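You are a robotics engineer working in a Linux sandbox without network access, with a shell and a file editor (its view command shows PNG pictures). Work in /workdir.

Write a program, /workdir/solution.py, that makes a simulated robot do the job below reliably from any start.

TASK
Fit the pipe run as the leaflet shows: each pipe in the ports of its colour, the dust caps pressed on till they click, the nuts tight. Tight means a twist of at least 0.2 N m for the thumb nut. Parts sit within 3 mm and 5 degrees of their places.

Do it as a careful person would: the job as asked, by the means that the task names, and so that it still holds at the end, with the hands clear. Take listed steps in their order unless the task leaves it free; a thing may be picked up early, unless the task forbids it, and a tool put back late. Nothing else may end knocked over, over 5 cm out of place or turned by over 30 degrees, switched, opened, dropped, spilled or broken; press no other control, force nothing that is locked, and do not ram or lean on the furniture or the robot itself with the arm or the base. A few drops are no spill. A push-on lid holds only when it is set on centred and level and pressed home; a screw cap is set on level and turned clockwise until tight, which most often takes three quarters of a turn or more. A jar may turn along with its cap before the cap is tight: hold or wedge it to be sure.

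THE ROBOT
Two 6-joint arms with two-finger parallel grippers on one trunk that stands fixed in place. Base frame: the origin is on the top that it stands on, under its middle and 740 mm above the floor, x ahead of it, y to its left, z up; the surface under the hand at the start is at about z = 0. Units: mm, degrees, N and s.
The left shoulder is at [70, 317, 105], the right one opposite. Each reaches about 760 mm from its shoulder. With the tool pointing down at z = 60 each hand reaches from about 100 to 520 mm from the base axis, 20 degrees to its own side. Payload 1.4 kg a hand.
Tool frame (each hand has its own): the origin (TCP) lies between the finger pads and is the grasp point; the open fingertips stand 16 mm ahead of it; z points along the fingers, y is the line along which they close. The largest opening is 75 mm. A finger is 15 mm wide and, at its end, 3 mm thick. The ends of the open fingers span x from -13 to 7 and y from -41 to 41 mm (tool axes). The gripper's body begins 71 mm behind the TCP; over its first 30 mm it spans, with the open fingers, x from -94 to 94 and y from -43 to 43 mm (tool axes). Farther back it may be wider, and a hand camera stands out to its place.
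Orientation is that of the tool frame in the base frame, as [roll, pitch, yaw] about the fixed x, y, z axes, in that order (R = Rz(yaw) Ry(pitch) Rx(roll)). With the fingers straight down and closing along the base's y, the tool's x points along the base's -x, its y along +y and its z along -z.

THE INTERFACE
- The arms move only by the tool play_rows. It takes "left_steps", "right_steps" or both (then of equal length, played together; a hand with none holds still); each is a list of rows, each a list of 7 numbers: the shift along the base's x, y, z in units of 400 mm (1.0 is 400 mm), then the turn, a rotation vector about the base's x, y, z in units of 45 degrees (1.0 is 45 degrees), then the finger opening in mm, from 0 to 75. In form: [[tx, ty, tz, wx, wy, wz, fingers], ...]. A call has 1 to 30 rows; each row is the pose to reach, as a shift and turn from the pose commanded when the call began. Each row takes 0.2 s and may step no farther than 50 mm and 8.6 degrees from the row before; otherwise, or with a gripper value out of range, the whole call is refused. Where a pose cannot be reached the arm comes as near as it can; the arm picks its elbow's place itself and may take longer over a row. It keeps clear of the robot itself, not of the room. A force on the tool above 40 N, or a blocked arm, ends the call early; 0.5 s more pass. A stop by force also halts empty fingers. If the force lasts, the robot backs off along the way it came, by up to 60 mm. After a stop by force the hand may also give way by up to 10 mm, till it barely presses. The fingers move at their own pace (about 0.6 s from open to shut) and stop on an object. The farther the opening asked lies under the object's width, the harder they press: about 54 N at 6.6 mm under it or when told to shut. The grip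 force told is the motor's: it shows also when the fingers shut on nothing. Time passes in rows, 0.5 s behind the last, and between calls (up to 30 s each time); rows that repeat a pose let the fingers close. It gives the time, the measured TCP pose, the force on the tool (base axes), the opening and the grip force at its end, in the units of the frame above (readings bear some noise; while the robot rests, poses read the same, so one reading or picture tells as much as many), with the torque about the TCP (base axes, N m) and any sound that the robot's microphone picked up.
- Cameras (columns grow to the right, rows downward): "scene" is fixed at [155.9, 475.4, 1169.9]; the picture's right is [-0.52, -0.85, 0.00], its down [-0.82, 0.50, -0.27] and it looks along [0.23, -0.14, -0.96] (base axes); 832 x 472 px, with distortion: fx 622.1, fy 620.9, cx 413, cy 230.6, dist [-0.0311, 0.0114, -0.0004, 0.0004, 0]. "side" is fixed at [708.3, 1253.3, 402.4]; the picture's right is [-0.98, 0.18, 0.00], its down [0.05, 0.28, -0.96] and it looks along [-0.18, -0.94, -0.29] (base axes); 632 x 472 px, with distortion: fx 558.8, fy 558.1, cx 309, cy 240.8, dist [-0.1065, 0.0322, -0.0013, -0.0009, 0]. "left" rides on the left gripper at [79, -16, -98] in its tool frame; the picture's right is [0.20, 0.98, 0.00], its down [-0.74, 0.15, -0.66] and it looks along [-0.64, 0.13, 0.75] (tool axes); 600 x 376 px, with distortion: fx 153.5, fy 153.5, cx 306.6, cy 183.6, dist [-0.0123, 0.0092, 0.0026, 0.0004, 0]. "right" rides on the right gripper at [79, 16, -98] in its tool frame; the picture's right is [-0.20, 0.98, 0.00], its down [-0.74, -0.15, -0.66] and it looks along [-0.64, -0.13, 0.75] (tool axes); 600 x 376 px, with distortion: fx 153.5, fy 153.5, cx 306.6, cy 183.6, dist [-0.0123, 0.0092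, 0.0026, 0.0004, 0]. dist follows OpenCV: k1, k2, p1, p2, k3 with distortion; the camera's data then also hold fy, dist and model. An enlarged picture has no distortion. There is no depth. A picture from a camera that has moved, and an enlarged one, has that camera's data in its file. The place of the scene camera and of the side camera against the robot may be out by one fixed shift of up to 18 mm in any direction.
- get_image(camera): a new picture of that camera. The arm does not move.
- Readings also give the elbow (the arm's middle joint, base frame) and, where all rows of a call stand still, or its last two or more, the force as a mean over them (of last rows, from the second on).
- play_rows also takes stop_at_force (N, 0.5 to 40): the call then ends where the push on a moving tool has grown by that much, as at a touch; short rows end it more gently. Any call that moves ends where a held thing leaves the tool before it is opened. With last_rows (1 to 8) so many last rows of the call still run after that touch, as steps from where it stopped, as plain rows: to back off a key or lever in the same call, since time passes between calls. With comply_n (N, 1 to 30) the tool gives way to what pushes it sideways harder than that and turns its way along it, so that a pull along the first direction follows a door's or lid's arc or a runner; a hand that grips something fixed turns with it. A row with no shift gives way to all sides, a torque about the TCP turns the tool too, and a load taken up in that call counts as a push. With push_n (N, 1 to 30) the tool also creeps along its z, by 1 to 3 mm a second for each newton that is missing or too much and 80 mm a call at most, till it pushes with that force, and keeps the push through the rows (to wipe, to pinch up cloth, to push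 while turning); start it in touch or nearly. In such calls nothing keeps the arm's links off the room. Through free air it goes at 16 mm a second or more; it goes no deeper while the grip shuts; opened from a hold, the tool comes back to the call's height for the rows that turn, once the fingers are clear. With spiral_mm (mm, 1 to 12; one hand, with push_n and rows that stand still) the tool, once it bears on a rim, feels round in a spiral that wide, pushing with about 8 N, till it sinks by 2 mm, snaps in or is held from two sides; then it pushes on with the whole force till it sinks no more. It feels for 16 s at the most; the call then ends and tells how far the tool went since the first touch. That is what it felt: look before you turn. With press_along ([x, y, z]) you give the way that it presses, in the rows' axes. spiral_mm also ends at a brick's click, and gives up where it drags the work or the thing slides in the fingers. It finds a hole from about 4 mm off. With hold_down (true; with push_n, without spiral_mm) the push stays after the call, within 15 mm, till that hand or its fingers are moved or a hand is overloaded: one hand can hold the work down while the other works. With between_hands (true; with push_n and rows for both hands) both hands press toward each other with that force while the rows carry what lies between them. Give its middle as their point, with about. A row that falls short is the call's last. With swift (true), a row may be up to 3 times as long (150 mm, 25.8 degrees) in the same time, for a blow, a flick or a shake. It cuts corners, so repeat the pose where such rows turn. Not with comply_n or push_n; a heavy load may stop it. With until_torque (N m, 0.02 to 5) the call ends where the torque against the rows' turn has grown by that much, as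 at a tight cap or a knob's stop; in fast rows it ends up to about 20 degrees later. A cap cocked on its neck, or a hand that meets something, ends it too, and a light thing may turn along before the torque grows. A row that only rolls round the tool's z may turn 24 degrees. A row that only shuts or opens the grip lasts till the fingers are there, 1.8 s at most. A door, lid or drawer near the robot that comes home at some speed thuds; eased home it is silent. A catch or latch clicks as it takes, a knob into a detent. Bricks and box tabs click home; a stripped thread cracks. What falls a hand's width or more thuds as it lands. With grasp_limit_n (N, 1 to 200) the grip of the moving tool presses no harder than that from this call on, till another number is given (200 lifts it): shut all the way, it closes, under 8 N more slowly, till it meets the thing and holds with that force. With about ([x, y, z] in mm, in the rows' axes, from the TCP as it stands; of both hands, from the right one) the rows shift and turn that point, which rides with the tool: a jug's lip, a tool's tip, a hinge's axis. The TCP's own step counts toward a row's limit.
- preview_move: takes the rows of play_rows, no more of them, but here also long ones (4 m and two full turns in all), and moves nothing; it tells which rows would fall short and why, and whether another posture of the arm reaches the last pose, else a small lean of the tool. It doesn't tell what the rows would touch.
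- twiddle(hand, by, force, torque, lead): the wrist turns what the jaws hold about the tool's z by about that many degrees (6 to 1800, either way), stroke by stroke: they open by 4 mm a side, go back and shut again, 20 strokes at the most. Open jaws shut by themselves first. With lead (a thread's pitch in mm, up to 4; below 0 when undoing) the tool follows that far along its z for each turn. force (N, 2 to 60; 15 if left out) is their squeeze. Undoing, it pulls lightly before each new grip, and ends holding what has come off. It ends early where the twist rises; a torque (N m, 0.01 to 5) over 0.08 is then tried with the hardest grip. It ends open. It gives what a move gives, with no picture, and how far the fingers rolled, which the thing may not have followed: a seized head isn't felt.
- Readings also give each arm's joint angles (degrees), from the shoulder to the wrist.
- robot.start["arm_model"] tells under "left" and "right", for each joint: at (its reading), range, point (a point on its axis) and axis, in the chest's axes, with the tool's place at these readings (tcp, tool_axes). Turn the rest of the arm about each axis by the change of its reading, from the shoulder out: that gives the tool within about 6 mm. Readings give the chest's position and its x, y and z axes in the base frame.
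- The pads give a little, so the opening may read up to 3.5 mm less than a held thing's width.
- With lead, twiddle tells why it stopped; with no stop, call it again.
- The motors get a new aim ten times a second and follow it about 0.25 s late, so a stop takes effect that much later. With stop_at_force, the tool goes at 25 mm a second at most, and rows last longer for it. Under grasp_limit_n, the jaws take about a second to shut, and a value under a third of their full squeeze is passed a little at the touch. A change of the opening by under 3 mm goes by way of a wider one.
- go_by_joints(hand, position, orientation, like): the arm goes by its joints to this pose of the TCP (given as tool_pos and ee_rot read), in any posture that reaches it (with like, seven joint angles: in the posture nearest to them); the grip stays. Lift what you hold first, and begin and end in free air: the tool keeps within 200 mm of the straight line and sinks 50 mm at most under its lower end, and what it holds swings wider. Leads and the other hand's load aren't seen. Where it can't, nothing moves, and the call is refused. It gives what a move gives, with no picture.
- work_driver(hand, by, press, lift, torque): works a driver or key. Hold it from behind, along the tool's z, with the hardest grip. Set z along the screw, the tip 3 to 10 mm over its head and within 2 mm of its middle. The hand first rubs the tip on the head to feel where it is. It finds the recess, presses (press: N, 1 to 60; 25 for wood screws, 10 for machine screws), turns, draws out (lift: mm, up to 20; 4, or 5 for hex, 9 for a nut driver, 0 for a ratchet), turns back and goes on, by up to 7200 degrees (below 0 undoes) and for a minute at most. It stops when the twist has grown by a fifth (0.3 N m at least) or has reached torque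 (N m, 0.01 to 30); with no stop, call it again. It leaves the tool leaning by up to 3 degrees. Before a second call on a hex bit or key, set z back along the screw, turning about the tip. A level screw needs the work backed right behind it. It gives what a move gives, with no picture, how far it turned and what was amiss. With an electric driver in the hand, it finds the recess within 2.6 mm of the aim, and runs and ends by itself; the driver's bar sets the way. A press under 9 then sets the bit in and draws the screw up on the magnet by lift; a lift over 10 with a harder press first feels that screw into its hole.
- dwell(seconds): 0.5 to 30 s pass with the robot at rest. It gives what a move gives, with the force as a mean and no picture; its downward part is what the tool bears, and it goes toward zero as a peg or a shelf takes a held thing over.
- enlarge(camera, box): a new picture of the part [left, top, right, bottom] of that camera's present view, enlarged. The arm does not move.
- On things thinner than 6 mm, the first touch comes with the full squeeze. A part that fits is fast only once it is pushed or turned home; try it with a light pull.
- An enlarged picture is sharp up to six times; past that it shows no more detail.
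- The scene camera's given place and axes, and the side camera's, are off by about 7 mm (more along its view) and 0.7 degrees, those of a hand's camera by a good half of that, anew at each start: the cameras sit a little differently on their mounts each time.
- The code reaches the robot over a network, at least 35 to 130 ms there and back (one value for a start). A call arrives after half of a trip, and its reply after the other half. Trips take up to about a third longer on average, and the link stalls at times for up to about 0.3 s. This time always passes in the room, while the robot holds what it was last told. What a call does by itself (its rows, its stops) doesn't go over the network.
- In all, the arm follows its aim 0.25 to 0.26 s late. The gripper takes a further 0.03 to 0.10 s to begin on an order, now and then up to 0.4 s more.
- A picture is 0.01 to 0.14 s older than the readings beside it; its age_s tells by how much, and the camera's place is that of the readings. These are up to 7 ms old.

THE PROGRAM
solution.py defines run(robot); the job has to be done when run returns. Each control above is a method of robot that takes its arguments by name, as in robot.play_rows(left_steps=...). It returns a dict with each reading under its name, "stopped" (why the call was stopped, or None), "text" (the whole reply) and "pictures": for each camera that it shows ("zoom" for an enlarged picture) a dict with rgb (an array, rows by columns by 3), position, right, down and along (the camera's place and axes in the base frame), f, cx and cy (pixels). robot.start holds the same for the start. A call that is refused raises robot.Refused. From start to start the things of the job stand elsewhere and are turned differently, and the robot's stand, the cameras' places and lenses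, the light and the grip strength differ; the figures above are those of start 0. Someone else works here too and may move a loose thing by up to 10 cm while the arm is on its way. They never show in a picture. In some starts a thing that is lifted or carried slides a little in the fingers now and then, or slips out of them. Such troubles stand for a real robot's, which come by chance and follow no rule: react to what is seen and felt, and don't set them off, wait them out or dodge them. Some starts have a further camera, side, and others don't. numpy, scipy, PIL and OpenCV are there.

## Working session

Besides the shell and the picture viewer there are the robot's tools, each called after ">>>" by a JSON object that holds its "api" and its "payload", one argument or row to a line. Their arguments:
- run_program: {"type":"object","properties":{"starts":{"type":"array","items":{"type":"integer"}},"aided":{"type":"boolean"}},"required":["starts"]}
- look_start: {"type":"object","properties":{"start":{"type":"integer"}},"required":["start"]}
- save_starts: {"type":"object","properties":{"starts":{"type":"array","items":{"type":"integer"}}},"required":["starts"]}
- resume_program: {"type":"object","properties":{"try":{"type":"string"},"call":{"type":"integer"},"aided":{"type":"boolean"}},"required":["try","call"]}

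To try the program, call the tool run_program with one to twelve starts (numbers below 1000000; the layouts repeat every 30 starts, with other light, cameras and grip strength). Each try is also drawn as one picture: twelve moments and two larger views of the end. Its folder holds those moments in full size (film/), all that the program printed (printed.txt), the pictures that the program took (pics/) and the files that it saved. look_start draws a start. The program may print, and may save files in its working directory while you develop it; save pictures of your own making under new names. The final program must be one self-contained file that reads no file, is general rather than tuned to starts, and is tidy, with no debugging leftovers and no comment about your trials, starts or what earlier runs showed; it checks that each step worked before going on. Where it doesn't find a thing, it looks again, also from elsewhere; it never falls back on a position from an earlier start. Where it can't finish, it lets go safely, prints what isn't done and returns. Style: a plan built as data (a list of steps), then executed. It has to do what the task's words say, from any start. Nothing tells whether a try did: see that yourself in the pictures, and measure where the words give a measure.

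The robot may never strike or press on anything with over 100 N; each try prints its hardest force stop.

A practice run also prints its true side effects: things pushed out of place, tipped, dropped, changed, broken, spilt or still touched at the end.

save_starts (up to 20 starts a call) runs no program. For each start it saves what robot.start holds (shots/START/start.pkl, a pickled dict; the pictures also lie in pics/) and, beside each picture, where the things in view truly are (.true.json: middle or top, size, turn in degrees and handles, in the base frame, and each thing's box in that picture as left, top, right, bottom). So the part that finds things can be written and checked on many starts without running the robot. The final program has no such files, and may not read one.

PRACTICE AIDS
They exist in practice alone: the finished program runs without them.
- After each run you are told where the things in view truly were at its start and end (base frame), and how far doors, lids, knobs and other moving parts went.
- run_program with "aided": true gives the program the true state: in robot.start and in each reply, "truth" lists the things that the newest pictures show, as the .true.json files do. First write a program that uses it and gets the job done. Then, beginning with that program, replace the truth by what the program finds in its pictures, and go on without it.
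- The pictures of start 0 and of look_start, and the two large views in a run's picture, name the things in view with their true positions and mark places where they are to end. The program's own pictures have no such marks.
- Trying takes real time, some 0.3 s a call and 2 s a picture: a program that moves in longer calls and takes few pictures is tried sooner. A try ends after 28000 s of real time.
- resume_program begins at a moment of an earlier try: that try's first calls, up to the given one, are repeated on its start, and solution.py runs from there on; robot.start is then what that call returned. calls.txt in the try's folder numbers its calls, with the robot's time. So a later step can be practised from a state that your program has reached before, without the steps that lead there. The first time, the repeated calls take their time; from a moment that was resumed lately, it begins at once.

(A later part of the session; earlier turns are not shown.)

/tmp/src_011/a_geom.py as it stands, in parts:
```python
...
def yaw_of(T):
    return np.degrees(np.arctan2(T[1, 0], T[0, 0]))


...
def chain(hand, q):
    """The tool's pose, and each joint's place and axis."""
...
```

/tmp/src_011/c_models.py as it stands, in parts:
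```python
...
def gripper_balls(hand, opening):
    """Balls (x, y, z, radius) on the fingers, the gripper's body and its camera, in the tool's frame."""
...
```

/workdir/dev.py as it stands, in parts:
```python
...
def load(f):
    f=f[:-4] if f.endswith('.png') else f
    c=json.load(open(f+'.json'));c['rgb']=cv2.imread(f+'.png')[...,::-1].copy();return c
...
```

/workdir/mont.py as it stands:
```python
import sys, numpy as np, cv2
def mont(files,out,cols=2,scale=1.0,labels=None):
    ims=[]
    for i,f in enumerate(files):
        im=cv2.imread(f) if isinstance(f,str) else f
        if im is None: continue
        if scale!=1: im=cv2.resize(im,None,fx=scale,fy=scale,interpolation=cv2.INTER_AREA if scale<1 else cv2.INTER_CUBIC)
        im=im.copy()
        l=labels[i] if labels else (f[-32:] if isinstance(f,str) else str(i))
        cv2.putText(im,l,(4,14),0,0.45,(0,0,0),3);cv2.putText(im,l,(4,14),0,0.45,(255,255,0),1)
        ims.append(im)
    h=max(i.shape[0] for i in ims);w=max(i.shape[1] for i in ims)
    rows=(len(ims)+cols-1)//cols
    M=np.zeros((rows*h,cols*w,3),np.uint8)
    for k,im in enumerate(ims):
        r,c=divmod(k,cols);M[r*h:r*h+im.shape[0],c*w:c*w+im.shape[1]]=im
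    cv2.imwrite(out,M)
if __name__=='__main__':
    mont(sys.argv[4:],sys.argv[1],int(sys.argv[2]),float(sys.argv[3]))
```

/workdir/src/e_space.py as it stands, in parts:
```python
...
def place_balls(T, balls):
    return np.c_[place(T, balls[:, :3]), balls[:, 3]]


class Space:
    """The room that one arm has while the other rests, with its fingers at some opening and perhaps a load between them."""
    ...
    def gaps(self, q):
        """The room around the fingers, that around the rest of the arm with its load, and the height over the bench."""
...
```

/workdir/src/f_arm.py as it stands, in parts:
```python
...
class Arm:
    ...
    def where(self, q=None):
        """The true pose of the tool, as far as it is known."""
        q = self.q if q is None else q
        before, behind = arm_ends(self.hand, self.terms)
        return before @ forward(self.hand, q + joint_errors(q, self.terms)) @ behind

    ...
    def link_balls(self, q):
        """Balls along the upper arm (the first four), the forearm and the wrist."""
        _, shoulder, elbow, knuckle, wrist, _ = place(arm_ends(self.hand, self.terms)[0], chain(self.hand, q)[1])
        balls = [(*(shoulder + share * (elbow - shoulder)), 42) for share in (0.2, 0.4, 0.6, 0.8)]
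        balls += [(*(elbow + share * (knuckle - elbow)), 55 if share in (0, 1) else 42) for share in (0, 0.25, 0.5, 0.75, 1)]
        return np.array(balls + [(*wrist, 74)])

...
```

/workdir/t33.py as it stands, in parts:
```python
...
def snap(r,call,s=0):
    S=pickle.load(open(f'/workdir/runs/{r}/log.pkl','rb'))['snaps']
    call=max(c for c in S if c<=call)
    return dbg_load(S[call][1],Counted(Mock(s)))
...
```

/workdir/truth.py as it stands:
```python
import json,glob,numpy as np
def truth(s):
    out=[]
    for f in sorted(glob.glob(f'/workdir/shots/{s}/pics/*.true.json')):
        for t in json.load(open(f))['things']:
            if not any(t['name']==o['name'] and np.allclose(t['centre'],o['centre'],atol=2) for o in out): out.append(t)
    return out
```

```bash
cd /workdir; cat src/i_skills.py
```

```text
# ---------------------------------------------------------------- handling the parts

PADS = np.array([(0.0, -6.0, 9.0), (0.0, 6.0, 9.0)])
JOINT_COARSENESS = np.array([30, 0.3, 4, 0.3, 0.3, 0.1])
SEARCH = np.array([(0, 0), (0, 0), (0, 1.5), (0, -1.5), (1.5, 0), (-1.5, 0), (0, 3), (0, -3), (2.2, 1.5), (-2.2, -1.5)])
THREAD_LENGTH, THREAD_PITCH, TIGHT = 7.0, 1.25, 0.8


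class Lost(Trouble):
    """A thing is not where it was believed to be."""


def close_in(arm, errors, weight):
    """One small move that lessens errors(q), rows of x, y and z in mm, made with the joints that are best at it."""
    now = errors(arm.q)
    rates = np.stack([(errors(arm.q + 0.1 * joint) - now) / 0.1 for joint in np.eye(6)], -1)
    A, b = (rates * np.array(weight)[:, None]).reshape(-1, 6), -(now * weight).ravel()
    arm.trim(np.linalg.solve(A.T @ A + np.diag(JOINT_COARSENESS ** 2), A.T @ b))


def squared(kind, held):
    """A thing's pose in the tool once the pads have turned its sides flat against them. A pipe stays as it is."""
    if kind.stand:
        return held
    flat = np.cross(held[:3, 1], (0.0, 1.0, 0.0))
    swing = turn(np.degrees(np.arcsin(np.linalg.norm(flat))) * unit(flat) * np.sign(held[1, 1]))
    return pose(PADS.mean(0), swing) @ pose(-PADS.mean(0)) @ held


class Handling:
    """One carry as it is done: the arm takes the thing, and sets it down or guides it onto its seat."""

    def __init__(self, lookout, carry):
        self.lookout, self.scene, self.fixture = lookout, lookout.scene, lookout.fixture
        self.carry, self.arm, self.thing, self.kind = carry, carry.arm, carry.thing, carry.thing.kind
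        self.planned = squared(self.kind, inv(carry.grip))
        self.goal, self.rise = inv(self.fixture.where()) @ carry.goal @ carry.grip @ self.planned, 0.0

    def grasp_pose(self):
        return self.thing.where() @ self.carry.turn @ self.carry.grip

    def sight(self, shift):
        """Looks at the loose thing, which may have been moved by about this much."""
        slack = resting_spread(self.kind, shift, shift / 2) * (1 if self.kind.round else 9, 1, 0.1, 0.3, 0.1, 1)
        self.scene.loosen(self.thing, slack)
        pictures = [self.lookout.snap(self.arm, self.thing)]
        if not self.lookout.correct(self.arm, self.thing, pictures, 0.35, 0.7 if self.kind.stand else 0.56):
            raise Lost(f"the {self.kind.name} is not where it was")

    def pick_up(self):
        arm = self.arm
        arm.set_grip(self.kind.width + 2 * SIDE_ROOM)
        self.lookout.travel(arm, arm.joints(backed(self.grasp_pose(), LOOK_FROM)))
        for _ in range(3):
            self.sight(3.0)
            if np.linalg.norm(backed(self.grasp_pose(), LOOK_FROM)[:3, 3] - arm.where()[:3, 3]) < 8:
                break
            arm.glide(backed(self.grasp_pose(), LOOK_FROM))
        arm.glide(backed(self.grasp_pose(), LOOK_CLOSE))
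        self.sight(0.4)
        self.grasp(self.grasp_pose(), self.carry.grip)
        arm.glide(raised(arm.where(), LIFT), stride=CREEP)

    def reach(self, tool):
        """Brings the open fingers to this pose, from behind it."""
        arm = self.arm
        behind = np.linalg.norm(tool[:3, 3] - arm.where()[:3, 3])
        arm.glide(backed(tool, 0.6 * behind), backed(tool, 1.0), stride=8)
        for _ in range(5):
            miss = (place(arm.where(), PADS) - place(tool, PADS)).mean(0)
            dbg("grasp miss", miss, "push", arm.push())  #dbg
            if abs(miss[2]) < 1.2 and np.linalg.norm(miss) < 2.2 or arm.push() > 6:
                break
            close_in(arm, lambda q: place(arm.where(q), PADS) - place(tool, PADS), (0.7, 0.7, 0.7))
        if np.linalg.norm(miss) > 4:
            raise Trouble(f"something is in the way of the fingers at the {self.kind.name}")

    def grasp(self, tool, grip_pose):
        arm, kind = self.arm, self.kind
        self.reach(tool)
        off = nudge_of(inv(arm.where()) @ tool) * (1, 0, 1, kind.stand > 0, 1, 0)
        arm.set_grip(0)
        dbg("closed", arm.width, arm.squeeze, "off", off)  #dbg
        if not self.holding():
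            raise Lost(f"the fingers missed the {kind.name}")
        self.scene.put(self.thing, nudge(off) @ squared(kind, inv(grip_pose)), arm, np.zeros((6, 6)))
        self.scene.loosen(self.thing, self.play_in_grip(1.0, 1.2) + spread_of(0, 0, 0, 2.5 * (kind.stand > 0), 0, 0))

    def holding(self):
        return abs(self.arm.width - self.kind.width + 1) < 3.5 and self.arm.squeeze > 8

    def play_in_grip(self, shift, swing):
        """The spread of a thing that may have slid this far between the pads, and swung about the closing line."""
        to_thing = carry_over(inv(self.thing.pose) @ pose(PADS.mean(0)))
        return to_thing @ spread_of(shift, 0.3, 0.8 * shift, 0.5, swing, 0.5) @ to_thing.T

    def check_hold(self):
        """Looks at how the thing sits in the fingers, and tells whether it has slid."""
        arm, thing, before = self.arm, self.thing, self.thing.where()
        if not self.holding():
            raise Lost(f"the {self.kind.name} slipped out")
        pictures = [self.lookout.snap(arm, thing, thing.kind.around(before, 8))]
        fits = []
        for slack in ((3, 3), (7, 12)):
            if not fits or fits[0].support < 0.55:
                loose = self.play_in_grip(*slack) + spread_of(0, 0, 0, slack[1] * (self.kind.stand > 0), 0, 0)
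                fits.append(fit_body(pictures, arm.camera(), self.kind.solids, before, loose, self.scene.in_view(arm, thing)))
        fit = fits[-1] if fits[-1].support > fits[0].support + 0.05 else fits[0]
        moves = place(fit.pose, self.kind.tips) - place(before, self.kind.tips)
        across = np.linalg.norm(np.cross(moves, unit(place(before, self.kind.tips) - arm.camera()[:3, 3])), axis=1).max()
        slid = fit.support > 0.3 and across > 1.5
        dbg("hold", "across", across, "sup", fit.support, nudge_of(inv(before) @ fit.pose), "SLID" * int(slid))  #dbg
        if slid:
            self.scene.put(thing, inv(arm.where()) @ fit.pose, arm, self.play_in_grip(2, 2) + spread_of(0, 0, 0, 2 * (self.kind.stand > 0), 0, 0))
        self.lookout.correct(arm, thing, pictures, 0.25)
        return slid

    def check_reach(self):
        """Makes sure that the thing, as it now sits in the fingers, is held well and can be brought to its goal."""
        off = nudge_of(pose(-PADS.mean(0)) @ self.thing.pose @ inv(self.planned) @ pose(PADS.mean(0)))
        space = Space(self.scene, self.arm, self.kind.width + 4, self.thing)
        ends = self.arm.joints(np.array([self.tool_at(0), self.tool_at(self.rise + HOVER)]))
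        dbg("off plan", off, "room", joint_room(ends), "gap", space.gaps(ends[0]) if joint_room(ends[0]) > -9 else None)  #dbg
        loosely = off[2] > 5 or self.kind.round and abs(off[0]) > 5
        if loosely or joint_room(ends).min() < -2 or (space.gaps(ends[0]) + BULK_ALLOWANCE).min() < -1.5:
            raise Trouble(f"the {self.kind.name} sits badly in the fingers")

    def misses(self, q=None):
        """How far each tip of the held thing lies from where it is to end, in the goal's axes."""
        return place(inv(self.fixture.where() @ self.goal) @ self.arm.where(q) @ self.thing.pose, self.kind.tips) - self.kind.tips

    def height(self):
        return self.misses()[:, 2].max()

    def tool_at(self, height, yaw=0.0):
        return self.fixture.where() @ self.goal @ flat_pose(0, 0, height, yaw) @ inv(self.thing.pose)

    def sight_fixture(self, points):
        return self.lookout.correct(self.arm, self.fixture, [self.lookout.snap(self.arm, self.fixture, points)], 0.3)

    def take_aim(self):
        """Looks at the held thing and at its seat."""
        if self.check_hold():
            self.check_reach()
        points = np.vstack([self.kind.around(self.fixture.where() @ self.goal, 45), self.kind.around(self.thing.where(), 5)])
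        if not self.sight_fixture(points) and not self.sight_fixture(None):
            raise Trouble("the base plate does not show where it should")

    def step_to(self, height, aside=0.0):
        wanted = np.c_[aside + np.zeros((len(self.kind.tips), 2)), np.full(len(self.kind.tips), height)]
        close_in(self.arm, lambda q: self.misses(q) - wanted, (1.0, 1.0, 0.5))
        dbg("step", height, "miss", self.misses().ravel(), "lag", self.arm.aim - self.arm.q, "F", self.arm.force, "push", self.arm.push())  #dbg

    def line_up(self, aside):
        """Brings the tips just over their holes or pins, or this far beside them."""
        for _ in range(3):
            misses = self.misses()
            if np.abs(misses[:, :2]).max() > 5 or np.abs(misses[:, 2] - self.rise - 6).max() > 5.5:
                self.arm.glide(self.tool_at(self.rise + 7), stride=CREEP)
                self.take_aim()
        for _ in range(6):
            misses = self.misses()
            if np.abs(misses[:, :2] - aside).max() < 0.4 and np.abs(misses[:, 2] - self.rise - 2.5).max() < 2:
                break
            self.step_to(np.clip(misses[:, 2].mean(), self.rise + 2, self.rise + 3), aside)

    def sink(self, height, aside, force):
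        """Lowers the thing by small steps until it is down to this height or bears on something with this force."""
        for _ in range(14):
            before = self.misses()[:, 2].mean()
            self.step_to(before - 2, aside)
            if self.height() < height or self.arm.push() > force and self.misses()[:, 2].mean() > before - 1:
                break

    def enter(self, seat, attempt):
        """Brings the thing over its seat, and tries there and then beside there, until the attempt finds no tip blocked."""
        self.rise, blocked = seat.rise, np.ones(len(self.kind.tips), bool)
        self.check_hold()
        self.check_reach()
        self.lookout.travel(self.arm, self.arm.joints(self.tool_at(self.rise + HOVER)))
        self.take_aim()
        for x, y in SEARCH:
            aside = np.c_[x + 0 * blocked, y * blocked]
            self.line_up(aside)
            blocked = attempt(aside)
            if not blocked.any():
                return
            dbg("ON RIM", x, y, self.misses().ravel())  #dbg
            self.withdraw(7)
            self.take_aim()
        raise Trouble(f"the {self.kind.name} does not go on")

    def slip_in(self, aside):
        """Lowers the tips into their holes or over their pins, and tells which of them are blocked."""
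        self.sink(self.rise - (5 if self.kind.round else 7), aside, 4.5)
        if not self.kind.round:
            self.check_hold()
        misses = self.misses()
        return (misses[:, 2] > self.rise - 4) | (np.linalg.norm(misses[:, :2], axis=1) > 4.5)

    def withdraw(self, clear):
        """Lifts the held thing until its tips are this far above their holes or pins."""
        for _ in range(8):
            misses = self.misses()
            if misses[:, 2].min() > self.rise + clear - 3 or np.abs(misses[:, :2]).max() > 15:
                break
            self.arm.glide(self.tool_at(min(self.rise + clear, misses[:, 2].mean() + 20)), stride=CREEP)

    def lower(self):
        """Slides the thing down its guides to just above its seat."""
        stalls = 0
        while self.height() > 7:
            before = self.height()
            self.arm.glide(self.tool_at(max(2.0, before - 20)), stride=CREEP)
            dbg("lower", self.misses().ravel(), "push", self.arm.push())  #dbg
            stalls += self.height() > before - 2
            if stalls > 3:
                raise Trouble(f"the {self.kind.name} jams")

    def clicked(self):
        return any("snap" in sound or "click" in sound for sound in self.arm.sounds)

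    def press(self, forces, done):
        for force in forces:
            self.arm.bear(force)
            dbg("press", force, self.misses().ravel(), "F", self.arm.force, "push", self.arm.push(), self.arm.sounds)  #dbg
            if done():
                break

    def let_go(self, above=0.0):
        self.scene.put(self.thing, raised(self.goal, above), self.fixture, spread_of(0.4, 0.4, 0.7, 0.3, 0.3, 0.3))
        self.arm.bear(0)
        self.arm.set_grip(self.kind.width + 2 * LET_GO)

    def gap_to_seat(self):
        """Draws back, and sees how far the thing stands above its seat."""
        arm, thing = self.arm, self.thing
        for back in (LIFT, 15.0):
            arm.glide(backed(arm.where(), back))
            self.scene.put(thing, self.goal, self.fixture, spread_of(0.5, 0.5, 3.5, 1, 1 if self.kind.round else 2, 0.3))
            self.sight_fixture(self.kind.around(thing.where(), 45))
            if self.lookout.correct(arm, thing, [self.lookout.snap(arm, thing)], 0.35):
                gaps = place(inv(self.goal) @ thing.pose, self.kind.tips)[:, 2] - self.kind.tips[:, 2]
                dbg("SEATED", self.kind.name, gaps)  #dbg
                return gaps.max()
        raise Lost(f"the {self.kind.name} is not on its seat")

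    def seat_with(self, seat, press_home):
        """Puts the thing on its seat, and takes hold of it again for as long as it is not home."""
        self.enter(seat, self.slip_in)
        for attempt in range(3):
            self.lower()
            home, held = press_home(attempt), self.thing.pose
            self.let_go()
            if self.gap_to_seat() < 2 + 0.4 * attempt and home:
                self.scene.put(self.thing, self.goal, self.fixture, spread_of(0.4, 0.4, 0.7, 0.3, 0.3, 0.3))
                return
            self.grasp(self.thing.where() @ inv(held), inv(held))
            if self.height() > self.rise - 4:
                self.withdraw(HOVER)
                self.enter(seat, self.slip_in)
        raise Trouble(f"the {self.kind.name} does not go home")

    def push_on(self, seat):
        def press_home(attempt):
            self.press((3, 6, 10) if attempt == 0 else (6, 12, 18), lambda: attempt == 0 and self.height() < 1)
            return True
        self.seat_with(seat, press_home)

    def click_on(self, seat):
        def press_home(attempt):
            self.press((5, 9, 13, 18, 26), self.clicked)
            return self.clicked() or attempt > 0
        self.arm.sounds.clear()
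        self.seat_with(seat, press_home)

    def catch_thread(self, aside):
        """Rests the nut on its stud, turns it a little, and tells by a light pull whether it is still loose."""
        arm = self.arm
        self.sink(self.rise - 4, aside, 3.0)
        rest = self.height()
        arm.follow([arm.joints(self.tool_at(rest - 3, yaw)) for yaw in np.arange(-7.5, -61, -7.5)], SLOW, 8.0)
        rest = self.height()
        arm.glide(self.tool_at(rest + 8, -60), stride=CREEP)
        dbg("nut pulled", rest, self.height() - rest, arm.force, arm.sounds)  #dbg
        return np.array([self.height() > rest + 4.5])

    def holds_twist(self):
        """Twists the nut with the hardest grip, and tells whether it stands against that."""
        self.arm.set_grip(0)
        for twist in (0.55 * TIGHT, TIGHT, TIGHT, TIGHT):
            before = self.arm.q[5]  #dbg
            self.arm.bear(0, twist)
            dbg("twist", twist, "turned", before - self.arm.q[5], self.arm.twist())  #dbg
            if self.arm.twist() > 0.7 * TIGHT:
                return self.holding()
            if self.arm.twist() < 0.25 * twist:
                break
        return False

    def tighten(self):
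        """Runs the nut down stroke by stroke with a grip that slips before it can do harm, and then twists it tight."""
        arm, nut, opening = self.arm, self.thing, self.kind.width + 2 * LET_GO
        middle = raised(self.goal, THREAD_LENGTH / 2)
        stroke = inv(self.fixture.where()) @ best_stroke(Space(self.scene, arm, opening, nut), self.kind, self.fixture.where() @ middle)
        dbg("stroke", len(stroke), turn_of(stroke[0, :3, :3] @ TOOL_DOWN))  #dbg
        arm.glide(backed(arm.where(), LIFT))
        self.lookout.travel(arm, arm.joints(backed(self.fixture.where() @ stroke[0], LIFT)))
        self.sight_fixture(self.kind.around(nut.where(), 70))
        self.reach(self.fixture.where() @ stroke[0])
        back, forth = (arm.joints(raised(self.fixture.where() @ stroke, by)) for by in (0.0, -1.0))
        turns, stiff = 0.0, False
        while turns < THREAD_LENGTH / THREAD_PITCH + 4:
            if (stiff or turns > THREAD_LENGTH / THREAD_PITCH + 0.5) and self.holds_twist():
                return
            arm.set_grip(self.kind.width - 3.5)
            if not self.holding():
                raise Lost("the thumb nut is not on its stud")
            for piece in np.array_split(np.arange(1, len(stroke)), 1 if turns < 4.3 else (len(stroke) + 7) // 9):
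                arm.follow(list(forth[piece]), SLOW + 4, 8.0)
                turns, stiff = turns + len(piece) * STROKE_STEP / 360, arm.twist() > 0.4
                dbg("turned", turns, "twist", arm.twist(), "lag", arm.aim - arm.q, "M", DBG["plays"][-1]["moment"], arm.width, arm.squeeze)  #dbg
                if stiff:
                    break
            arm.set_grip(opening)
            arm.follow(list(back[piece[-1] - 1::-1]), SLOW + 4, 8.0)
        raise Trouble("the thumb nut does not come tight")

    def screw_on(self, seat):
        self.enter(seat, self.catch_thread)
        self.let_go(THREAD_LENGTH)
        for _ in range(3):
            try:
                self.tighten()
                self.let_go()
                if self.gap_to_seat() < 3:
                    return
            except Lost:
                raise
            except Trouble as trouble:  #dbg
                dbg("TROUBLE nut", trouble)  #dbg
                self.let_go(THREAD_LENGTH)  #dbg
            except Trouble:
                self.let_go(THREAD_LENGTH)
        raise Trouble("the thumb nut does not go down tight")

    def set_down(self):
        arm, thing, kind = self.arm, self.thing, self.kind
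        self.check_hold()
        self.lookout.travel(arm, arm.joints(self.tool_at(LIFT)))
        self.check_hold()
        arm.glide(self.tool_at(LIFT - 10), self.tool_at(5), stride=CREEP)
        self.sink(-12, 0.0, 2.5)
        T = thing.where()
        dbg("set down", self.misses().ravel())  #dbg
        arm.bear(0)
        self.scene.put(thing, flat_pose(*T[:2, 3], kind.stand, yaw_of(T)), None, resting_spread(kind, 3, 1))
        arm.set_grip(kind.width + 2 * SIDE_ROOM)
        arm.glide(backed(arm.where(), LOOK_FROM))

    def put_aside(self):
        """Takes the held thing off its guides, if it is on them, and sets it down on a free spot."""
        self.withdraw(HOVER)
        self.check_hold()
        self.goal, self.rise = inv(self.fixture.where()) @ spot_for_held(self.scene, self.fixture, self.thing), 0.0
        self.set_down()


class Fitter(Lookout):
    """Fits the parts one after another, and picks up again after what goes wrong."""

    handling = None

    def fill(self, seat, skill):
        """Brings a part to this seat and makes it fast there."""
        mishaps = 0
        for _ in range(12):
            try:
                self.recover(mishaps)
                loose = [part for part in self.parts if part.kind is seat.kind and part.parent is None]
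                if not set(loose) & set(self.scene.things):
                    self.survey()
                found = [part for part in loose if part in self.scene.things]
                if not found:
                    raise Trouble(f"no {seat.kind.name} was found")
                carry, final = best_carry(self.scene, self.fixture, found, seat)
                dbg("carry", carry.arm.hand, turn_of(carry.grip[:3, :3] @ TOOL_DOWN), carry.grip[:3, 3], "from", carry.thing.where()[:3, 3].round(), "to", carry.goal[:3, 3].round())  #dbg
                self.handling = Handling(self, carry)
                self.handling.pick_up()
                if final:
                    skill(self.handling, seat)
                else:
                    self.handling.set_down()
                self.handling = None
                if final:
                    return
            except Trouble as trouble:
                dbg("TROUBLE", type(trouble).__name__, trouble)  #dbg
                self.arms[0].robot.get_image(camera="scene")  #dbg
                mishaps += 1 if self.handling else 4
                if mishaps > 7 or self.handling and self.handling.thing.parent is self.fixture and not isinstance(trouble, Lost):
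                    raise
        raise Trouble(f"the {seat.kind.name} could not be fitted")

    def recover(self, mishaps):
        """Frees the hand after a carry that went wrong, and finds the thing again, with its neighbours if it went wrong before."""
        if self.handling is None:
            return
        arm, thing = self.handling.arm, self.handling.thing
        if thing.parent is arm and self.handling.holding():
            self.handling.put_aside()
        last, self.handling = thing.where()[:3, 3], None
        if thing.parent is arm:
            self.forget(thing)
        arm.set_grip(max(arm.width + 6, thing.kind.width + 2 * LET_GO))
        if arm.where()[2, 3] < 160:
            arm.glide(backed(arm.where(), LIFT))
        near = [part for part in self.parts if part.parent is None and np.linalg.norm(part.where()[:3, 3] - last) < 180]
        self.survey(last, 6, [thing] + near * (mishaps > 1))

    def stand_back(self):
        """Sets down what a hand still holds, and takes both hands away from the work."""
        for tidy in [lambda: self.recover(0)] + [lambda arm=arm: self.travel(arm, arm.rest) for arm in self.arms]:
            try:
                tidy()
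            except Trouble as trouble:
                print(f"While standing back: {trouble}.")
```

```bash
cd /workdir; grep -h STOPPED runs/013_start*/log.txt | cut -c1-260 | head -20; ls runs; cat t33.py t21.py; cat mock.py | head -80
```

```text
[1062 1426s] STOPPED stopped in row 6 (right hand): the held thing left the tool; the commanded pose is now the measured one [4.3 2.2 2.3] 22.00 t: 1425.7
[1073 1444s] STOPPED stopped in row 16 (right hand): the held thing left the tool; the commanded pose is now the measured one [3.3 0.4 2.8] 26.30 t: 1443.6
[1084 1462s] STOPPED stopped in row 16 (right hand): the held thing left the tool; the commanded pose is now the measured one [4.4 0.5 3. ] 25.00 t: 1462.0
[1008 1639s] STOPPED stopped in row 8 (right hand): the held thing left the tool; the commanded pose is now the measured one [5.  8.9 4.7] 25.20 t: 1638.8
[1019 1658s] STOPPED stopped in row 12 (right hand): the held thing left the tool; the commanded pose is now the measured one [3.9 7.8 7.8] 26.30 t: 1657.6
[358 469s] STOPPED stopped in row 7 (left hand): the held thing left the tool; the commanded pose is now the measured one [ 0.3 -0.6 -0.1] 0.00 t: 468.6
[958 1515s] STOPPED stopped in row 11 (right hand): the held thing left the tool; the commanded pose is now the measured one [ 0.3 -0.3 -1.4] 22.70 t: 1515.4
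[971 1535s] STOPPED stopped in row 10 (right hand): the held thing left the tool; the commanded pose is now the measured one [-0.1 -1.1 -1.7] 25.20 t: 1534.6
[983 1554s] STOPPED stopped in row 18 (right hand): the held thing left the tool; the commanded pose is now the measured one [4.5 6.7 3.7] 21.90 t: 1553.5
[744 1119s] STOPPED stopped in row 6 (right hand): the held thing left the tool; the commanded pose is now the measured one [5.4 6.4 3.5] 25.70 t: 1119.0
[759 1151s] STOPPED stopped in row 16 (right hand): the held thing left the tool; the commanded pose is now the measured one [4.1 7.3 3.3] 25.00 t: 1150.6
[771 1171s] STOPPED stopped in row 16 (right hand): the held thing left the tool; the commanded pose is now the measured one [4.3 6.2 3.2] 25.20 t: 1171.1
[874 1364s] STOPPED stopped in row 7 (left hand): the held thing left the tool; the commanded pose is now the measured one [ 2.6 -0.9  1.8] 22.40 t: 1363.7
[885 1382s] STOPPED stopped in row 15 (left hand): the held thing left the tool; the commanded pose is now the measured one [ 5.3 -0.2  1.9] 20.50 t: 1382.0
[896 1400s] STOPPED stopped in row 17 (left hand): the held thing left the tool; the commanded pose is now the measured one [ 3.9 -0.1  3. ] 26.10 t: 1400.0
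[888 1313s] STOPPED stopped in row 9 (left hand): the held thing left the tool; the commanded pose is now the measured one [-6.5  6.1 -3.8] 0.20 t: 1313.3
[1017 1612s] STOPPED stopped in row 11 (left hand): the held thing left the tool; the commanded pose is now the measured one [0.4 1.3 0. ] 22.30 t: 1611.8
[1027 1631s] STOPPED stopped in row 17 (left hand): the held thing left the tool; the commanded pose is now the measured one [ 5.7 -3.2  3. ] 22.20 t: 1630.6
[1038 1652s] STOPPED stopped in row 29 (left hand): the held thing left the tool; the commanded pose is now the measured one [-5.   5.6  0.7] 25.40 t: 1651.6
002_start0
003_start1
004_start1
004_start10
004_start13
004_start3
005_start18
006_start18
007_start0
007_start11
007_start13
007_start18
007_start2
007_start3
008_start0
008_start11
008_start13
008_start18
008_start2
009_start0
009_start13
009_start18
009_start2
010_start2
010_start5
011_start1
011_start2
011_start4
011_start5
011_start6
011_start7
011_start8
011_start9
012_start2
013_start0
013_start1
013_start10
013_start11
013_start12
013_start13
013_start14
013_start17
013_start3
013_start5
013_start7
013_start9
from dev import *
from mock import Mock
def snap(r,call,s=0):
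    S=pickle.load(open(f'/workdir/runs/{r}/log.pkl','rb'))['snaps']
    call=max(c for c in S if c<=call)
    return dbg_load(S[call][1],Counted(Mock(s)))
if __name__=='__main__':
    job=snap('013_start0',55)
    from t19 import true_base
    print(job.fixture.where()[:3,3],yaw_of(job.fixture.where()),true_base(0)[:3,3],yaw_of(true_base(0)),[a.rest for a in job.arms])
    cap=[p for p in job.parts if p.kind is KINDS['cap']][0]
    for seat in cap_seats():
        P=Planner(job.scene,job.fixture,cap,seat)
        T=job.fixture.where()@seat.pose
        for h in P.ends:
            n0=np.isfinite(h.cost).sum()
            print(T[:3,3],h.space.arm.hand,n0,end=' ')
            if n0:
                G=np.array([min((h.space.gaps(q) for q in h.joints[(slice(None),)+tuple(at)]),key=lambda g:(g+BULK_ALLOWANCE).min()) for at in np.argwhere(np.isfinite(h.cost))])
                print(G[(G+BULK_ALLOWANCE).min(1).argmax()],end='')
            print()
# dry run of the skills with the kinematic mock and vision switched off
from t19 import *
exec(open('src/z_run.py').read())
real_fit=fit_body
fit_body=lambda p,c,s,g,*a,**k: Fit(g,np.eye(6),1.,50.)
import t19,dev;dev.fit_body=fit_body
for s in map(int,sys.argv[1:]):
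    job=true_job(s,Fitter);m=job.arms[0].robot._robot
    for a in job.arms: m.q[a.hand]=a.q.copy();a.anchor()
    Lookout.correct=lambda *a,**k:True
    Arm.twist=lambda a:0.7*(a.grip==0);Handling.catch_thread=(lambda old:lambda h,a:old(h,a)&False)(Handling.catch_thread)
    pr=m.play_rows
    def play_rows(**k):
        r=pr(**k)
        for h in SIDE:
            if r[h+'_grip_width']<m.cur.width: r[h+'_grip_width']=m.cur.width-1;r[h+'_grasp_force']=50
        r['text']='heard: snap';return r
    m.play_rows=play_rows;os.chdir('/tmp');t0=time.time()
    try:
      for _,seats,skill in PLAN:
        for seat in seats:
            if any(p.kind is seat.kind and p.parent is None for p in job.parts): m.cur=seat.kind;job.fill(seat,skill)
    except Exception: print(traceback.format_exc()[-900:])
    open('/tmp/dry.txt','w').write('\n'.join(DBG['lines']));print(s,m.t,m.n,time.time()-t0,[l[:150] for l in DBG['lines'] if 'TROUBLE' in l or 'RIM' in l][:5]);DBG['lines'].clear();os.chdir('/workdir')
# kinematic stand-in for the robot: checks row limits, no physics, blank pictures
from dev import *
class Mock:
    class Refused(Exception): pass
    def __init__(s,start):
        s.start=pickle.load(open(f'/workdir/shots/{start}/start.pkl','rb'));s.t=0;s.n=0
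        s.q={h:joints_of(h,s.start[h+'_joint angles']) for h in SIDE};s.cmd={h:forward(h,s.q[h]) for h in SIDE};s.w={h:75 for h in SIDE}
    def reply(s):
        r=dict(t=s.t,stopped=None,text='');s.n+=1
        for h in SIDE:
            T=forward(h,s.q[h]);q=s.q[h];k=-SIDE[h]
            r.update({h+'_tool_pos':T[:3,3].round(1),h+'_ee_rot':Rotation.from_matrix(T[:3,:3]).as_euler('xyz',degrees=True).round(1),h+'_joint angles':np.round([k*q[0],q[1],0,q[2],q[3],90-k*q[4],-k*q[5]],1),h+'_grip_width':s.w[h],h+'_grasp_force':0,h+'_force':[0,0,0],h+'_moment':[0,0,0]})
        return r
    def go(s,h,T):
        s.cmd[h]=T;c=inverse(h,T);s.q[h]=np.clip(s.q[h],c-friction_lag(c,.9),c-friction_lag(c,-.9))
    def go_by_joints(s,hand,position,orientation):
        s.go(hand,pose(position,Rotation.from_euler('xyz',orientation,degrees=True).as_matrix()));return s.reply()
    def play_rows(s,left_steps=None,right_steps=None,**k):
        for h,rows in (('left',left_steps),('right',right_steps)):
            if rows is None: continue
            assert 1<=len(rows)<=30;O=s.cmd[h]
            for r in rows:
                T=pose(O[:3,3]+np.array(r[:3])*400,turn(np.array(r[3:6])*45)@O[:3,:3]);d=nudge_of(inv(s.cmd[h])@T)
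                assert np.linalg.norm(d[:3])<=50 and np.linalg.norm(d[3:])<=8.6,d
                s.go(h,T);s.w[h]=r[6];s.t+=.2
        s.t+=.6;return s.reply()
    def get_image(s,camera): return dict(pictures={camera:s.start['pictures'][camera]})
    def enlarge(s,camera,box): return dict(pictures={'zoom':s.start['pictures'][camera]})
if __name__=='__main__':
    ns={};exec(open('/workdir/solution.py').read(),ns);os.makedirs('/tmp/mock',exist_ok=True);os.chdir('/tmp/mock')
    for st in sys.argv[1:]:
        m=Mock(int(st));ns['run'](m);print(st,m.t,m.n)
```

```bash
cd /workdir; grep -hE "twist|STOPPED|TROUBLE|SNAP 1[5-8]|stroke|SEATED thumb" runs/013_start5/log.txt | tail -45 | cut -c1-200
```

```text
[630 840s] SNAP 15 thumb nut
[663 885s] stroke 18 [ -34.36   -4.52 -161.66]
[671 902s] turned 0.35 twist 0.12 lag [ 0.58  1.22 -1.27  1.18 -1.13 -1.26] M [-0.04, 0.09, 0.09] 25.80 28.70
[675 914s] turned 0.71 twist 0.13 lag [ 0.55  1.12 -0.72  0.78 -0.74 -1.3 ] M [0.08, 0.05, 0.06] 25.80 25.70
[679 927s] turned 1.06 twist 0.12 lag [ 0.41  1.25 -1.04  0.96 -0.73 -1.24] M [0.02, 0.02, 0.06] 26.10 28.20
[683 940s] turned 1.42 twist 0.09 lag [ 0.38  1.36 -1.1   1.03 -0.29 -1.06] M [-0.06, 0.15, 0.09] 26.20 28.00
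[687 952s] turned 1.77 twist 0.12 lag [ 0.57  1.01 -0.47  0.56 -0.82 -1.23] M [-0.01, 0.18, 0.09] 26.10 29.80
[691 964s] turned 2.12 twist 0.12 lag [ 0.59  1.22 -0.84  0.81 -1.04 -1.24] M [-0.02, 0.14, 0.07] 25.90 24.60
[695 977s] turned 2.48 twist 0.12 lag [ 0.5   1.17 -0.84  0.81 -0.88 -1.23] M [0.07, 0.05, 0.1] 26.00 24.90
[699 990s] turned 2.83 twist 0.09 lag [ 0.58  0.8  -0.1   0.23 -1.   -1.08] M [0.04, 0.17, 0.09] 25.90 28.30
[703 1002s] turned 3.19 twist 0.08 lag [ 0.49  1.25 -0.72  0.66 -0.79 -1.01] M [0.06, 0.05, 0.11] 25.90 28.10
[707 1015s] turned 3.54 twist 0.12 lag [ 0.55  1.05 -0.38  0.5  -0.73 -1.24] M [0.01, 0.23, 0.1] 26.20 30.00
[711 1028s] turned 3.90 twist 0.12 lag [ 0.56  1.1  -0.67  0.69 -0.89 -1.26] M [-0.04, 0.17, 0.05] 25.90 28.70
[715 1040s] turned 4.25 twist 0.11 lag [ 0.66  0.81 -0.28  0.39 -0.96 -1.17] M [0.05, 0.12, 0.11] 25.70 23.40
[719 1053s] turned 4.60 twist 0.10 lag [ 0.66  0.83 -0.11  0.31 -1.01 -1.16] M [0.07, 0.13, 0.09] 26.20 29.60
[723 1063s] turned 4.79 twist 0.15 lag [ 0.47 -0.93 -1.28  1.05 -0.84 -1.4 ] M [-0.03, 0.07, 0.09] 26.00 30.40
[724 1066s] turned 4.96 twist 0.12 lag [ 0.57  1.04 -0.37  0.51 -0.84 -1.26] M [-0.04, 0.2, 0.07] 26.00 29.90
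[728 1077s] turned 5.15 twist 0.17 lag [ 0.46 -1.11 -1.17  1.02 -0.86 -1.54] M [-0.09, -0.01, 0.11] 25.90 25.00
[729 1080s] turned 5.31 twist 0.13 lag [ 0.57  1.   -0.43  0.57 -0.78 -1.3 ] M [-0.06, 0.16, 0.1] 25.90 24.70
[733 1090s] turned 5.50 twist 0.17 lag [ 0.45 -1.21 -1.09  0.83 -0.88 -1.52] M [-0.01, 0.02, 0.12] 25.70 23.50
[734 1093s] turned 5.67 twist 0.12 lag [ 0.55  1.15 -0.8   0.84 -0.79 -1.25] M [0.04, 0.05, 0.09] 25.70 24.30
[738 1104s] turned 5.85 twist 0.20 lag [ 0.54 -1.11 -1.08  0.74 -1.03 -1.7 ] M [-0.06, -0.03, 0.16] 26.00 28.90
[739 1107s] turned 6.02 twist 0.24 lag [ 0.77  1.02 -0.64  1.21  0.38 -1.87] M [-0.01, 0.03, 0.18] 25.40 26.30
[743 1117s] turned 6.21 twist 0.28 lag [ 0.66 -1.48 -0.82  2.62 -1.02 -2.07] M [-0.01, 0.14, 0.25] 25.30 24.30
[744 1119s] STOPPED stopped in row 6 (right hand): the held thing left the tool; the commanded pose is now the measured one [5.4 6.4 3.5] 25.70 t: 1119.0
[745 1120s] TROUBLE nut the right arm was stopped: stopped in row 6 (right hand): the held thing left the tool; the commanded pose is now the measured one
[747 1123s] stroke 18 [ -34.36   -4.52 -161.66]
[755 1139s] turned 0.35 twist 0.23 lag [ 0.47  1.25 -1.17  1.09 -0.97 -1.81] M [0.2, 0.1, 0.3] 26.40 29.60
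[759 1151s] STOPPED stopped in row 16 (right hand): the held thing left the tool; the commanded pose is now the measured one [4.1 7.3 3.3] 25.00 t: 1150.6
[760 1152s] TROUBLE nut the right arm was stopped: stopped in row 16 (right hand): the held thing left the tool; the commanded pose is now the measured one
[762 1154s] stroke 18 [ -34.36   -4.52 -161.66]
[771 1171s] STOPPED stopped in row 16 (right hand): the held thing left the tool; the commanded pose is now the measured one [4.3 6.2 3.2] 25.20 t: 1171.1
[772 1172s] TROUBLE nut the right arm was stopped: stopped in row 16 (right hand): the held thing left the tool; the commanded pose is now the measured one
[774 1175s] TROUBLE Trouble the thumb nut does not go down tight
```

```bash
cd /workdir; python3 - <<'E'
import pickle,glob,collections,re
from dev import *
C=collections.Counter()
for f in sorted(glob.glob('runs/013_start*/log.pkl')):
    L=pickle.load(open(f,'rb'))
    for p in L['plays']:
        for l in p['text'].splitlines():
            if not re.match(r'(t:|left_|right_|chest)',l):
                k=re.sub(r'[-\d.]+','#',l)[:230]
                C[k]+=1
for k,v in C.most_common(): print(v,k)
E
cat dev.py; cat t19.py
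```

```text
3957 left joints allow a turn about the tool's z of: [#, #]
3140 right joints allow a turn about the tool's z of: [#, #]
47 heard: snap
11 stopped in row # (right hand): the held thing left the tool; the commanded pose is now the measured one
8 stopped in row # (left hand): the held thing left the tool; the commanded pose is now the measured one
4 heard: pop
3 the left forearm leant on something, up to # N
1 right hand out of reach, approached as far as the arm can: row # (row #: the arm would meet the other arm; short by # mm and # degrees)
import pickle,sys,json,glob,time,os
for f in sorted(glob.glob('/workdir/src/[a-y]_*.py')): exec(compile(open(f).read(),f,'exec'))
from mont import mont
np.set_printoptions(precision=2,suppress=True,linewidth=200)
def load(f):
    f=f[:-4] if f.endswith('.png') else f
    c=json.load(open(f+'.json'));c['rgb']=cv2.imread(f+'.png')[...,::-1].copy();return c
def draw(p,camera,solids,T,others=(),scale=2,im=None,col=(255,0,255),spacing=5):
    if im is None: im=cv2.resize(p.rgb[...,::-1],None,fx=scale,fy=scale,interpolation=cv2.INTER_CUBIC)
    e=Edges(p,camera,solids,T,others,spacing)
    if len(e.points):
      for u,v in p.pixels(place(inv(camera)@T,e.points)): cv2.circle(im,(int(((u+.5)*scale-.5)*16),int(((v+.5)*scale-.5)*16)),12,col,-1,cv2.LINE_AA,4)
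    return im
def plot(series,w=300,h=260,title='',line=True):
    im=np.full((h,w,3),255,np.uint8);X=np.concatenate([s[0] for s in series]);Y=np.concatenate([s[1] for s in series])
    x0,x1,y0,y1=X.min(),X.max()+1e-9,Y.min(),Y.max()+1e-9
    for (x,y),c in zip(series,[(200,0,0),(0,140,255),(0,150,0),(0,0,220),(150,0,150),(0,0,0)]):
        P=np.c_[10+(np.array(x)-x0)/(x1-x0)*(w-20),h-25-(np.array(y)-y0)/(y1-y0)*(h-45)].astype(np.int32)
        if line: cv2.polylines(im,[P],False,c,1,cv2.LINE_AA)
        for p in P: cv2.circle(im,tuple(map(int,p)),2,c,-1)
    cv2.putText(im,f'{title} x {x0:.2f}..{x1:.2f} y {y0:.2f}..{y1:.2f}',(3,h-6),0,.4,(0,0,0),1,cv2.LINE_AA);return im
def LOG(s,run='008'):
    L=pickle.load(open(f'/workdir/runs/{run}_start{s}/log.pkl','rb'))
    for l in L:
        for d in l['pics']: d['rgb']=cv2.imdecode(d['rgb'],1)
    return L
from truth import truth
def true_things(s):
    out=[]
    for t in truth(s):
        n=t['name'].split();c=t['centre'];yaw=t['yaw']+(90 if t['size'][1]>t['size'][0]+5 else 0)
        if 'pipe' in n: out.append((n[0],flat_pose(c[0],c[1],t['foot_top_z'][0]+pipe_height(n[0]),yaw),t['tilt']))
        else: out.append((n[0] if 'block' in n else n[1],flat_pose(c[0],c[1],0,yaw),t['tilt']))
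    return out
def true_base(s):
    G=[T for n,T,_ in true_things(s) if n=='green'][0]
    return G@flat_pose(-35.5,-390,-G[2,3],-90)
# offline: plan all steps on true layouts
from dev import *
from mock import Mock
def true_job(s,cls=None):
    job=(cls or Lookout)(Counted(Mock(s)),[]);sc=job.scene
    sc.put(job.fixture,true_base(s),None,spread_of(1,1,1,.1,.1,.1))
    sc.put(Thing(ROOM,np.eye(4)),np.eye(4),job.fixture,np.zeros((6,6)));sc.put(job.tray,TRAY_PLACE,job.fixture,np.zeros((6,6)));sc.put(job.leaflet,shifted(LEAFLET_PLACE,(0,-8,0)),job.fixture,np.zeros((6,6)))
    for a in job.arms:
        a.q=a.rest=np.r_[a.q[0],HOME[1:]]
    for a in job.arms:
        sp=Space(sc,a,OPEN);a.q=a.rest=max([np.r_[o*SIDE[a.hand],HOME[1:]] for o in (90,60,120,30,0)],key=sp.gap)
    for n,T,tilt in true_things(s):
        t=Thing(KINDS[n],T);job.parts.append(t);sc.put(t,T,None,spread_of(1,1,1,.1,.1,.1))
    return job
if __name__=='__main__':
  exec(open('src/z_run.py').read())
  for s in map(int,sys.argv[1:]):
    job=true_job(s);out=[];t0=time.time()
    for seat in [seat for _,seats,_ in PLAN for seat in seats]:
        L=[p for p in job.parts if p.kind is seat.kind and p.parent is None];txt=seat.kind.name[:3]+':'
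        if not L: continue
        th=L[0]
        try:
            for i in range(3):
                c,final=best_carry(job.scene,job.fixture,L,seat);th=c.thing
                d=turn_of(c.grip[:3,:3]@TOOL_DOWN);txt+=f"{c.arm.hand[0]}{c.cost:.0f}"+(f"({d[0]:.0f},{d[1]:.0f})" if np.abs(d).max()>12 else '')+('' if final else '>')
                th.pose=c.goal
                if final: break
            if seat.kind is KINDS['nut']: txt+=f"s{len(best_stroke(Space(job.scene,c.arm,35,th),th.kind,raised(c.goal,3.5)))}"
        except Trouble as e: txt+='FAIL'
        th.pose,th.parent=seat.pose,job.fixture;out.append(txt)
    print(s,f'{time.time()-t0:.0f}s',' '.join(out),flush=True)
```

```bash
cd /workdir; python3 - <<'E'
import pickle,glob,collections,re
from dev import *
from t33 import snap
for f in sorted(glob.glob('runs/013_start*/log.pkl')):
    L=pickle.load(open(f,'rb'))
    for p in L['plays']:
        for l in p['text'].splitlines():
            if 'leant' in l or 'out of reach' in l:
                print(f,p['call'],p['h'],l,p['q'].round(),p['aim'].round())
                job=snap(f.split('/')[1],p['call'])
                a=[a for a in job.arms if a.hand==p['h']][0];o=[a for a in job.arms if a.hand!=p['h']][0]
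                sp=Space(job.scene,a,30);print('  gaps',sp.gaps(p['q']),sp.gaps(p['aim']),'other rest',o.rest)
                A,B=a.link_balls(p['aim']),o.link_balls(o.rest);D=np.linalg.norm(A[:,None,:3]-B[None,:,:3],axis=-1);print('  centre dist',D.min(),np.unravel_index(D.argmin(),D.shape))
                A=place_balls(a.where(p['aim']),gripper_balls(a.hand,30));D=np.linalg.norm(A[:,None,:3]-B[None,:,:3],axis=-1);print('  hand dist',D.min(),np.unravel_index(D.argmin(),D.shape))
E
```

```text
runs/013_start13/log.pkl 93 left the left forearm leant on something, up to 5 N [ 7. 29. 87. 74. -3.  0.] [ 7. 32. 88. 72. -2.  0.]
  gaps [ 0.52 25.   34.56] [-10.27  12.05  14.95] other rest [-90. -35. 110.  80.   0.   0.]
  centre dist 504.76199328879255 (np.int64(2), np.int64(4))
  hand dist 564.9695655759372 (np.int64(348), np.int64(4))
runs/013_start13/log.pkl 94 left the left forearm leant on something, up to 5 N [ 7. 29. 87. 74. -3.  0.] [ 7. 33. 89. 71. -2. -0.]
  gaps [-0.53 25.   33.51] [-10.8    3.76   6.65] other rest [-90. -35. 110.  80.   0.   0.]
  centre dist 505.69842655778336 (np.int64(2), np.int64(4))
  hand dist 568.102257854197 (np.int64(348), np.int64(4))
runs/013_start13/log.pkl 95 left the left forearm leant on something, up to 6 N [ 7. 29. 87. 74. -2.  0.] [ 7. 34. 90. 70. -1. -0.]
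  gaps [-1.51 25.   32.55] [-10.96  -1.12  -2.61] other rest [-90. -35. 110.  80.   0.   0.]
  centre dist 506.72662281785387 (np.int64(2), np.int64(4))
  hand dist 571.2417061176052 (np.int64(348), np.int64(4))
runs/013_start17/log.pkl 505 right right hand out of reach, approached as far as the arm can: row 9 (row 9: the arm would meet the other arm; short by 5.0 mm and 4.0 degrees) [82. 28. 89. 74.  3. -0.] [82. 39. 81. 80.  2. -1.]
  gaps [ 25.   -12.88  34.89] [ 25.   -17.59  10.16] other rest [ 90. -35. 110.  80.   0.   0.]
  centre dist 107.83724843657212 (np.int64(8), np.int64(3))
  hand dist 180.8648296030724 (np.int64(344), np.int64(2))
```

```bash
cd /workdir; ls runs/013_start13 runs/013_start13/film; grep -E "^\[(8[5-9]|9[0-7]) " runs/013_start13/log.txt | cut -c1-170; python3 - <<'E'
from dev import *
from t33 import snap
job=snap('013_start13',93)
print(job.fixture.where()[:3,3],yaw_of(job.fixture.where()),job.leaflet.where()[:3,3])
q=np.array([7,29,87,74,-3,0.]);print(chain('left',q)[1],job.arms[0].where(q)[:3,3])
E
python3 mont.py v/a.png 2 1 shots/13/pics/*scene.png shots/13/pics/*side.png 2>&1 | tail -1
```

```text
runs/013_start13:
calls.txt
film
film.png
log.pkl
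log.txt
pics
printed.txt
solution.py

runs/013_start13/film:
00_0s.png
01_48s.png
02_103s.png
03_147s.png
04_205s.png
05_289s.png
06_452s.png
07_622s.png
08_745s.png
09_873s.png
10_1050s.png
11_1208s.png
[85 108s] step 15.30 miss [-0.48  0.   13.81] lag [ 0.28  1.09  0.2  -0.51 -0.36 -0.37] F [-1.4 -0.1  1.7] push 0.63
[86 109s] step 14.30 miss [-0.08  0.14 13.69] lag [ 0.26 -1.07  0.2  -0.5  -0.36 -0.3 ] F [5.3 0.7 0.5] push -9.84
[87 110s] step 11.69 miss [ 0.83  0.06 13.17] lag [ 0.26  1.01  0.2  -0.38 -0.36  0.52] F [-2.7 -0.2  0.3] push 0.26
[88 112s] step 11.17 miss [-0.2   0.13 12.57] lag [ 0.26  1.44 -0.    0.64 -0.36  0.37] F [-1.6 -0.2  1.9] push 2.32
[89 113s] step 10.57 miss [0.14 0.06 9.44] lag [ 0.26  1.23 -0.01 -0.46 -0.36  0.41] F [-1.6  0.3  1.7] push 1.30
[90 114s] step 7.44 miss [0.56 0.01 8.13] lag [ 0.26  1.41 -0.03 -0.34 -0.36  0.37] F [-2.3 -0.6  1.3] push 2.16
[91 115s] step 6.13 miss [ 0.56 -0.03  4.59] lag [ 0.26  1.16 -0.03 -0.18 -0.36  0.37] F [-2.8 -1.   0.8] push 0.89
[92 116s] press 5 [ 0.91 -0.1   0.52] F [0.6 0.2 2.5] push 1.94 []
[93 118s] press 9 [ 1.81  0.07 -1.08] F [ 2.  -0.4  7.5] push 7.33 []
[94 119s] press 13 [ 1.85  0.06 -2.13] F [-1.8 -0.2 10.5] push 11.94 []
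[95 120s] press 18 [ 2.58  0.17 -3.08] F [ 1.5 -0.4 17.5] push 16.35 ['heard: snap']
[300.44 176.38   0.07] -90.28662314769657 [482.44 175.47   4.96]
[[ 60.   300.     0.  ]
 [ 79.85 302.44 105.  ]
 [206.89 318.04 335.9 ]
 [451.56 348.08 282.42]
 [438.8  346.51 209.55]
 [438.8  346.51 209.55]] [363.03 332.29  52.23]
```

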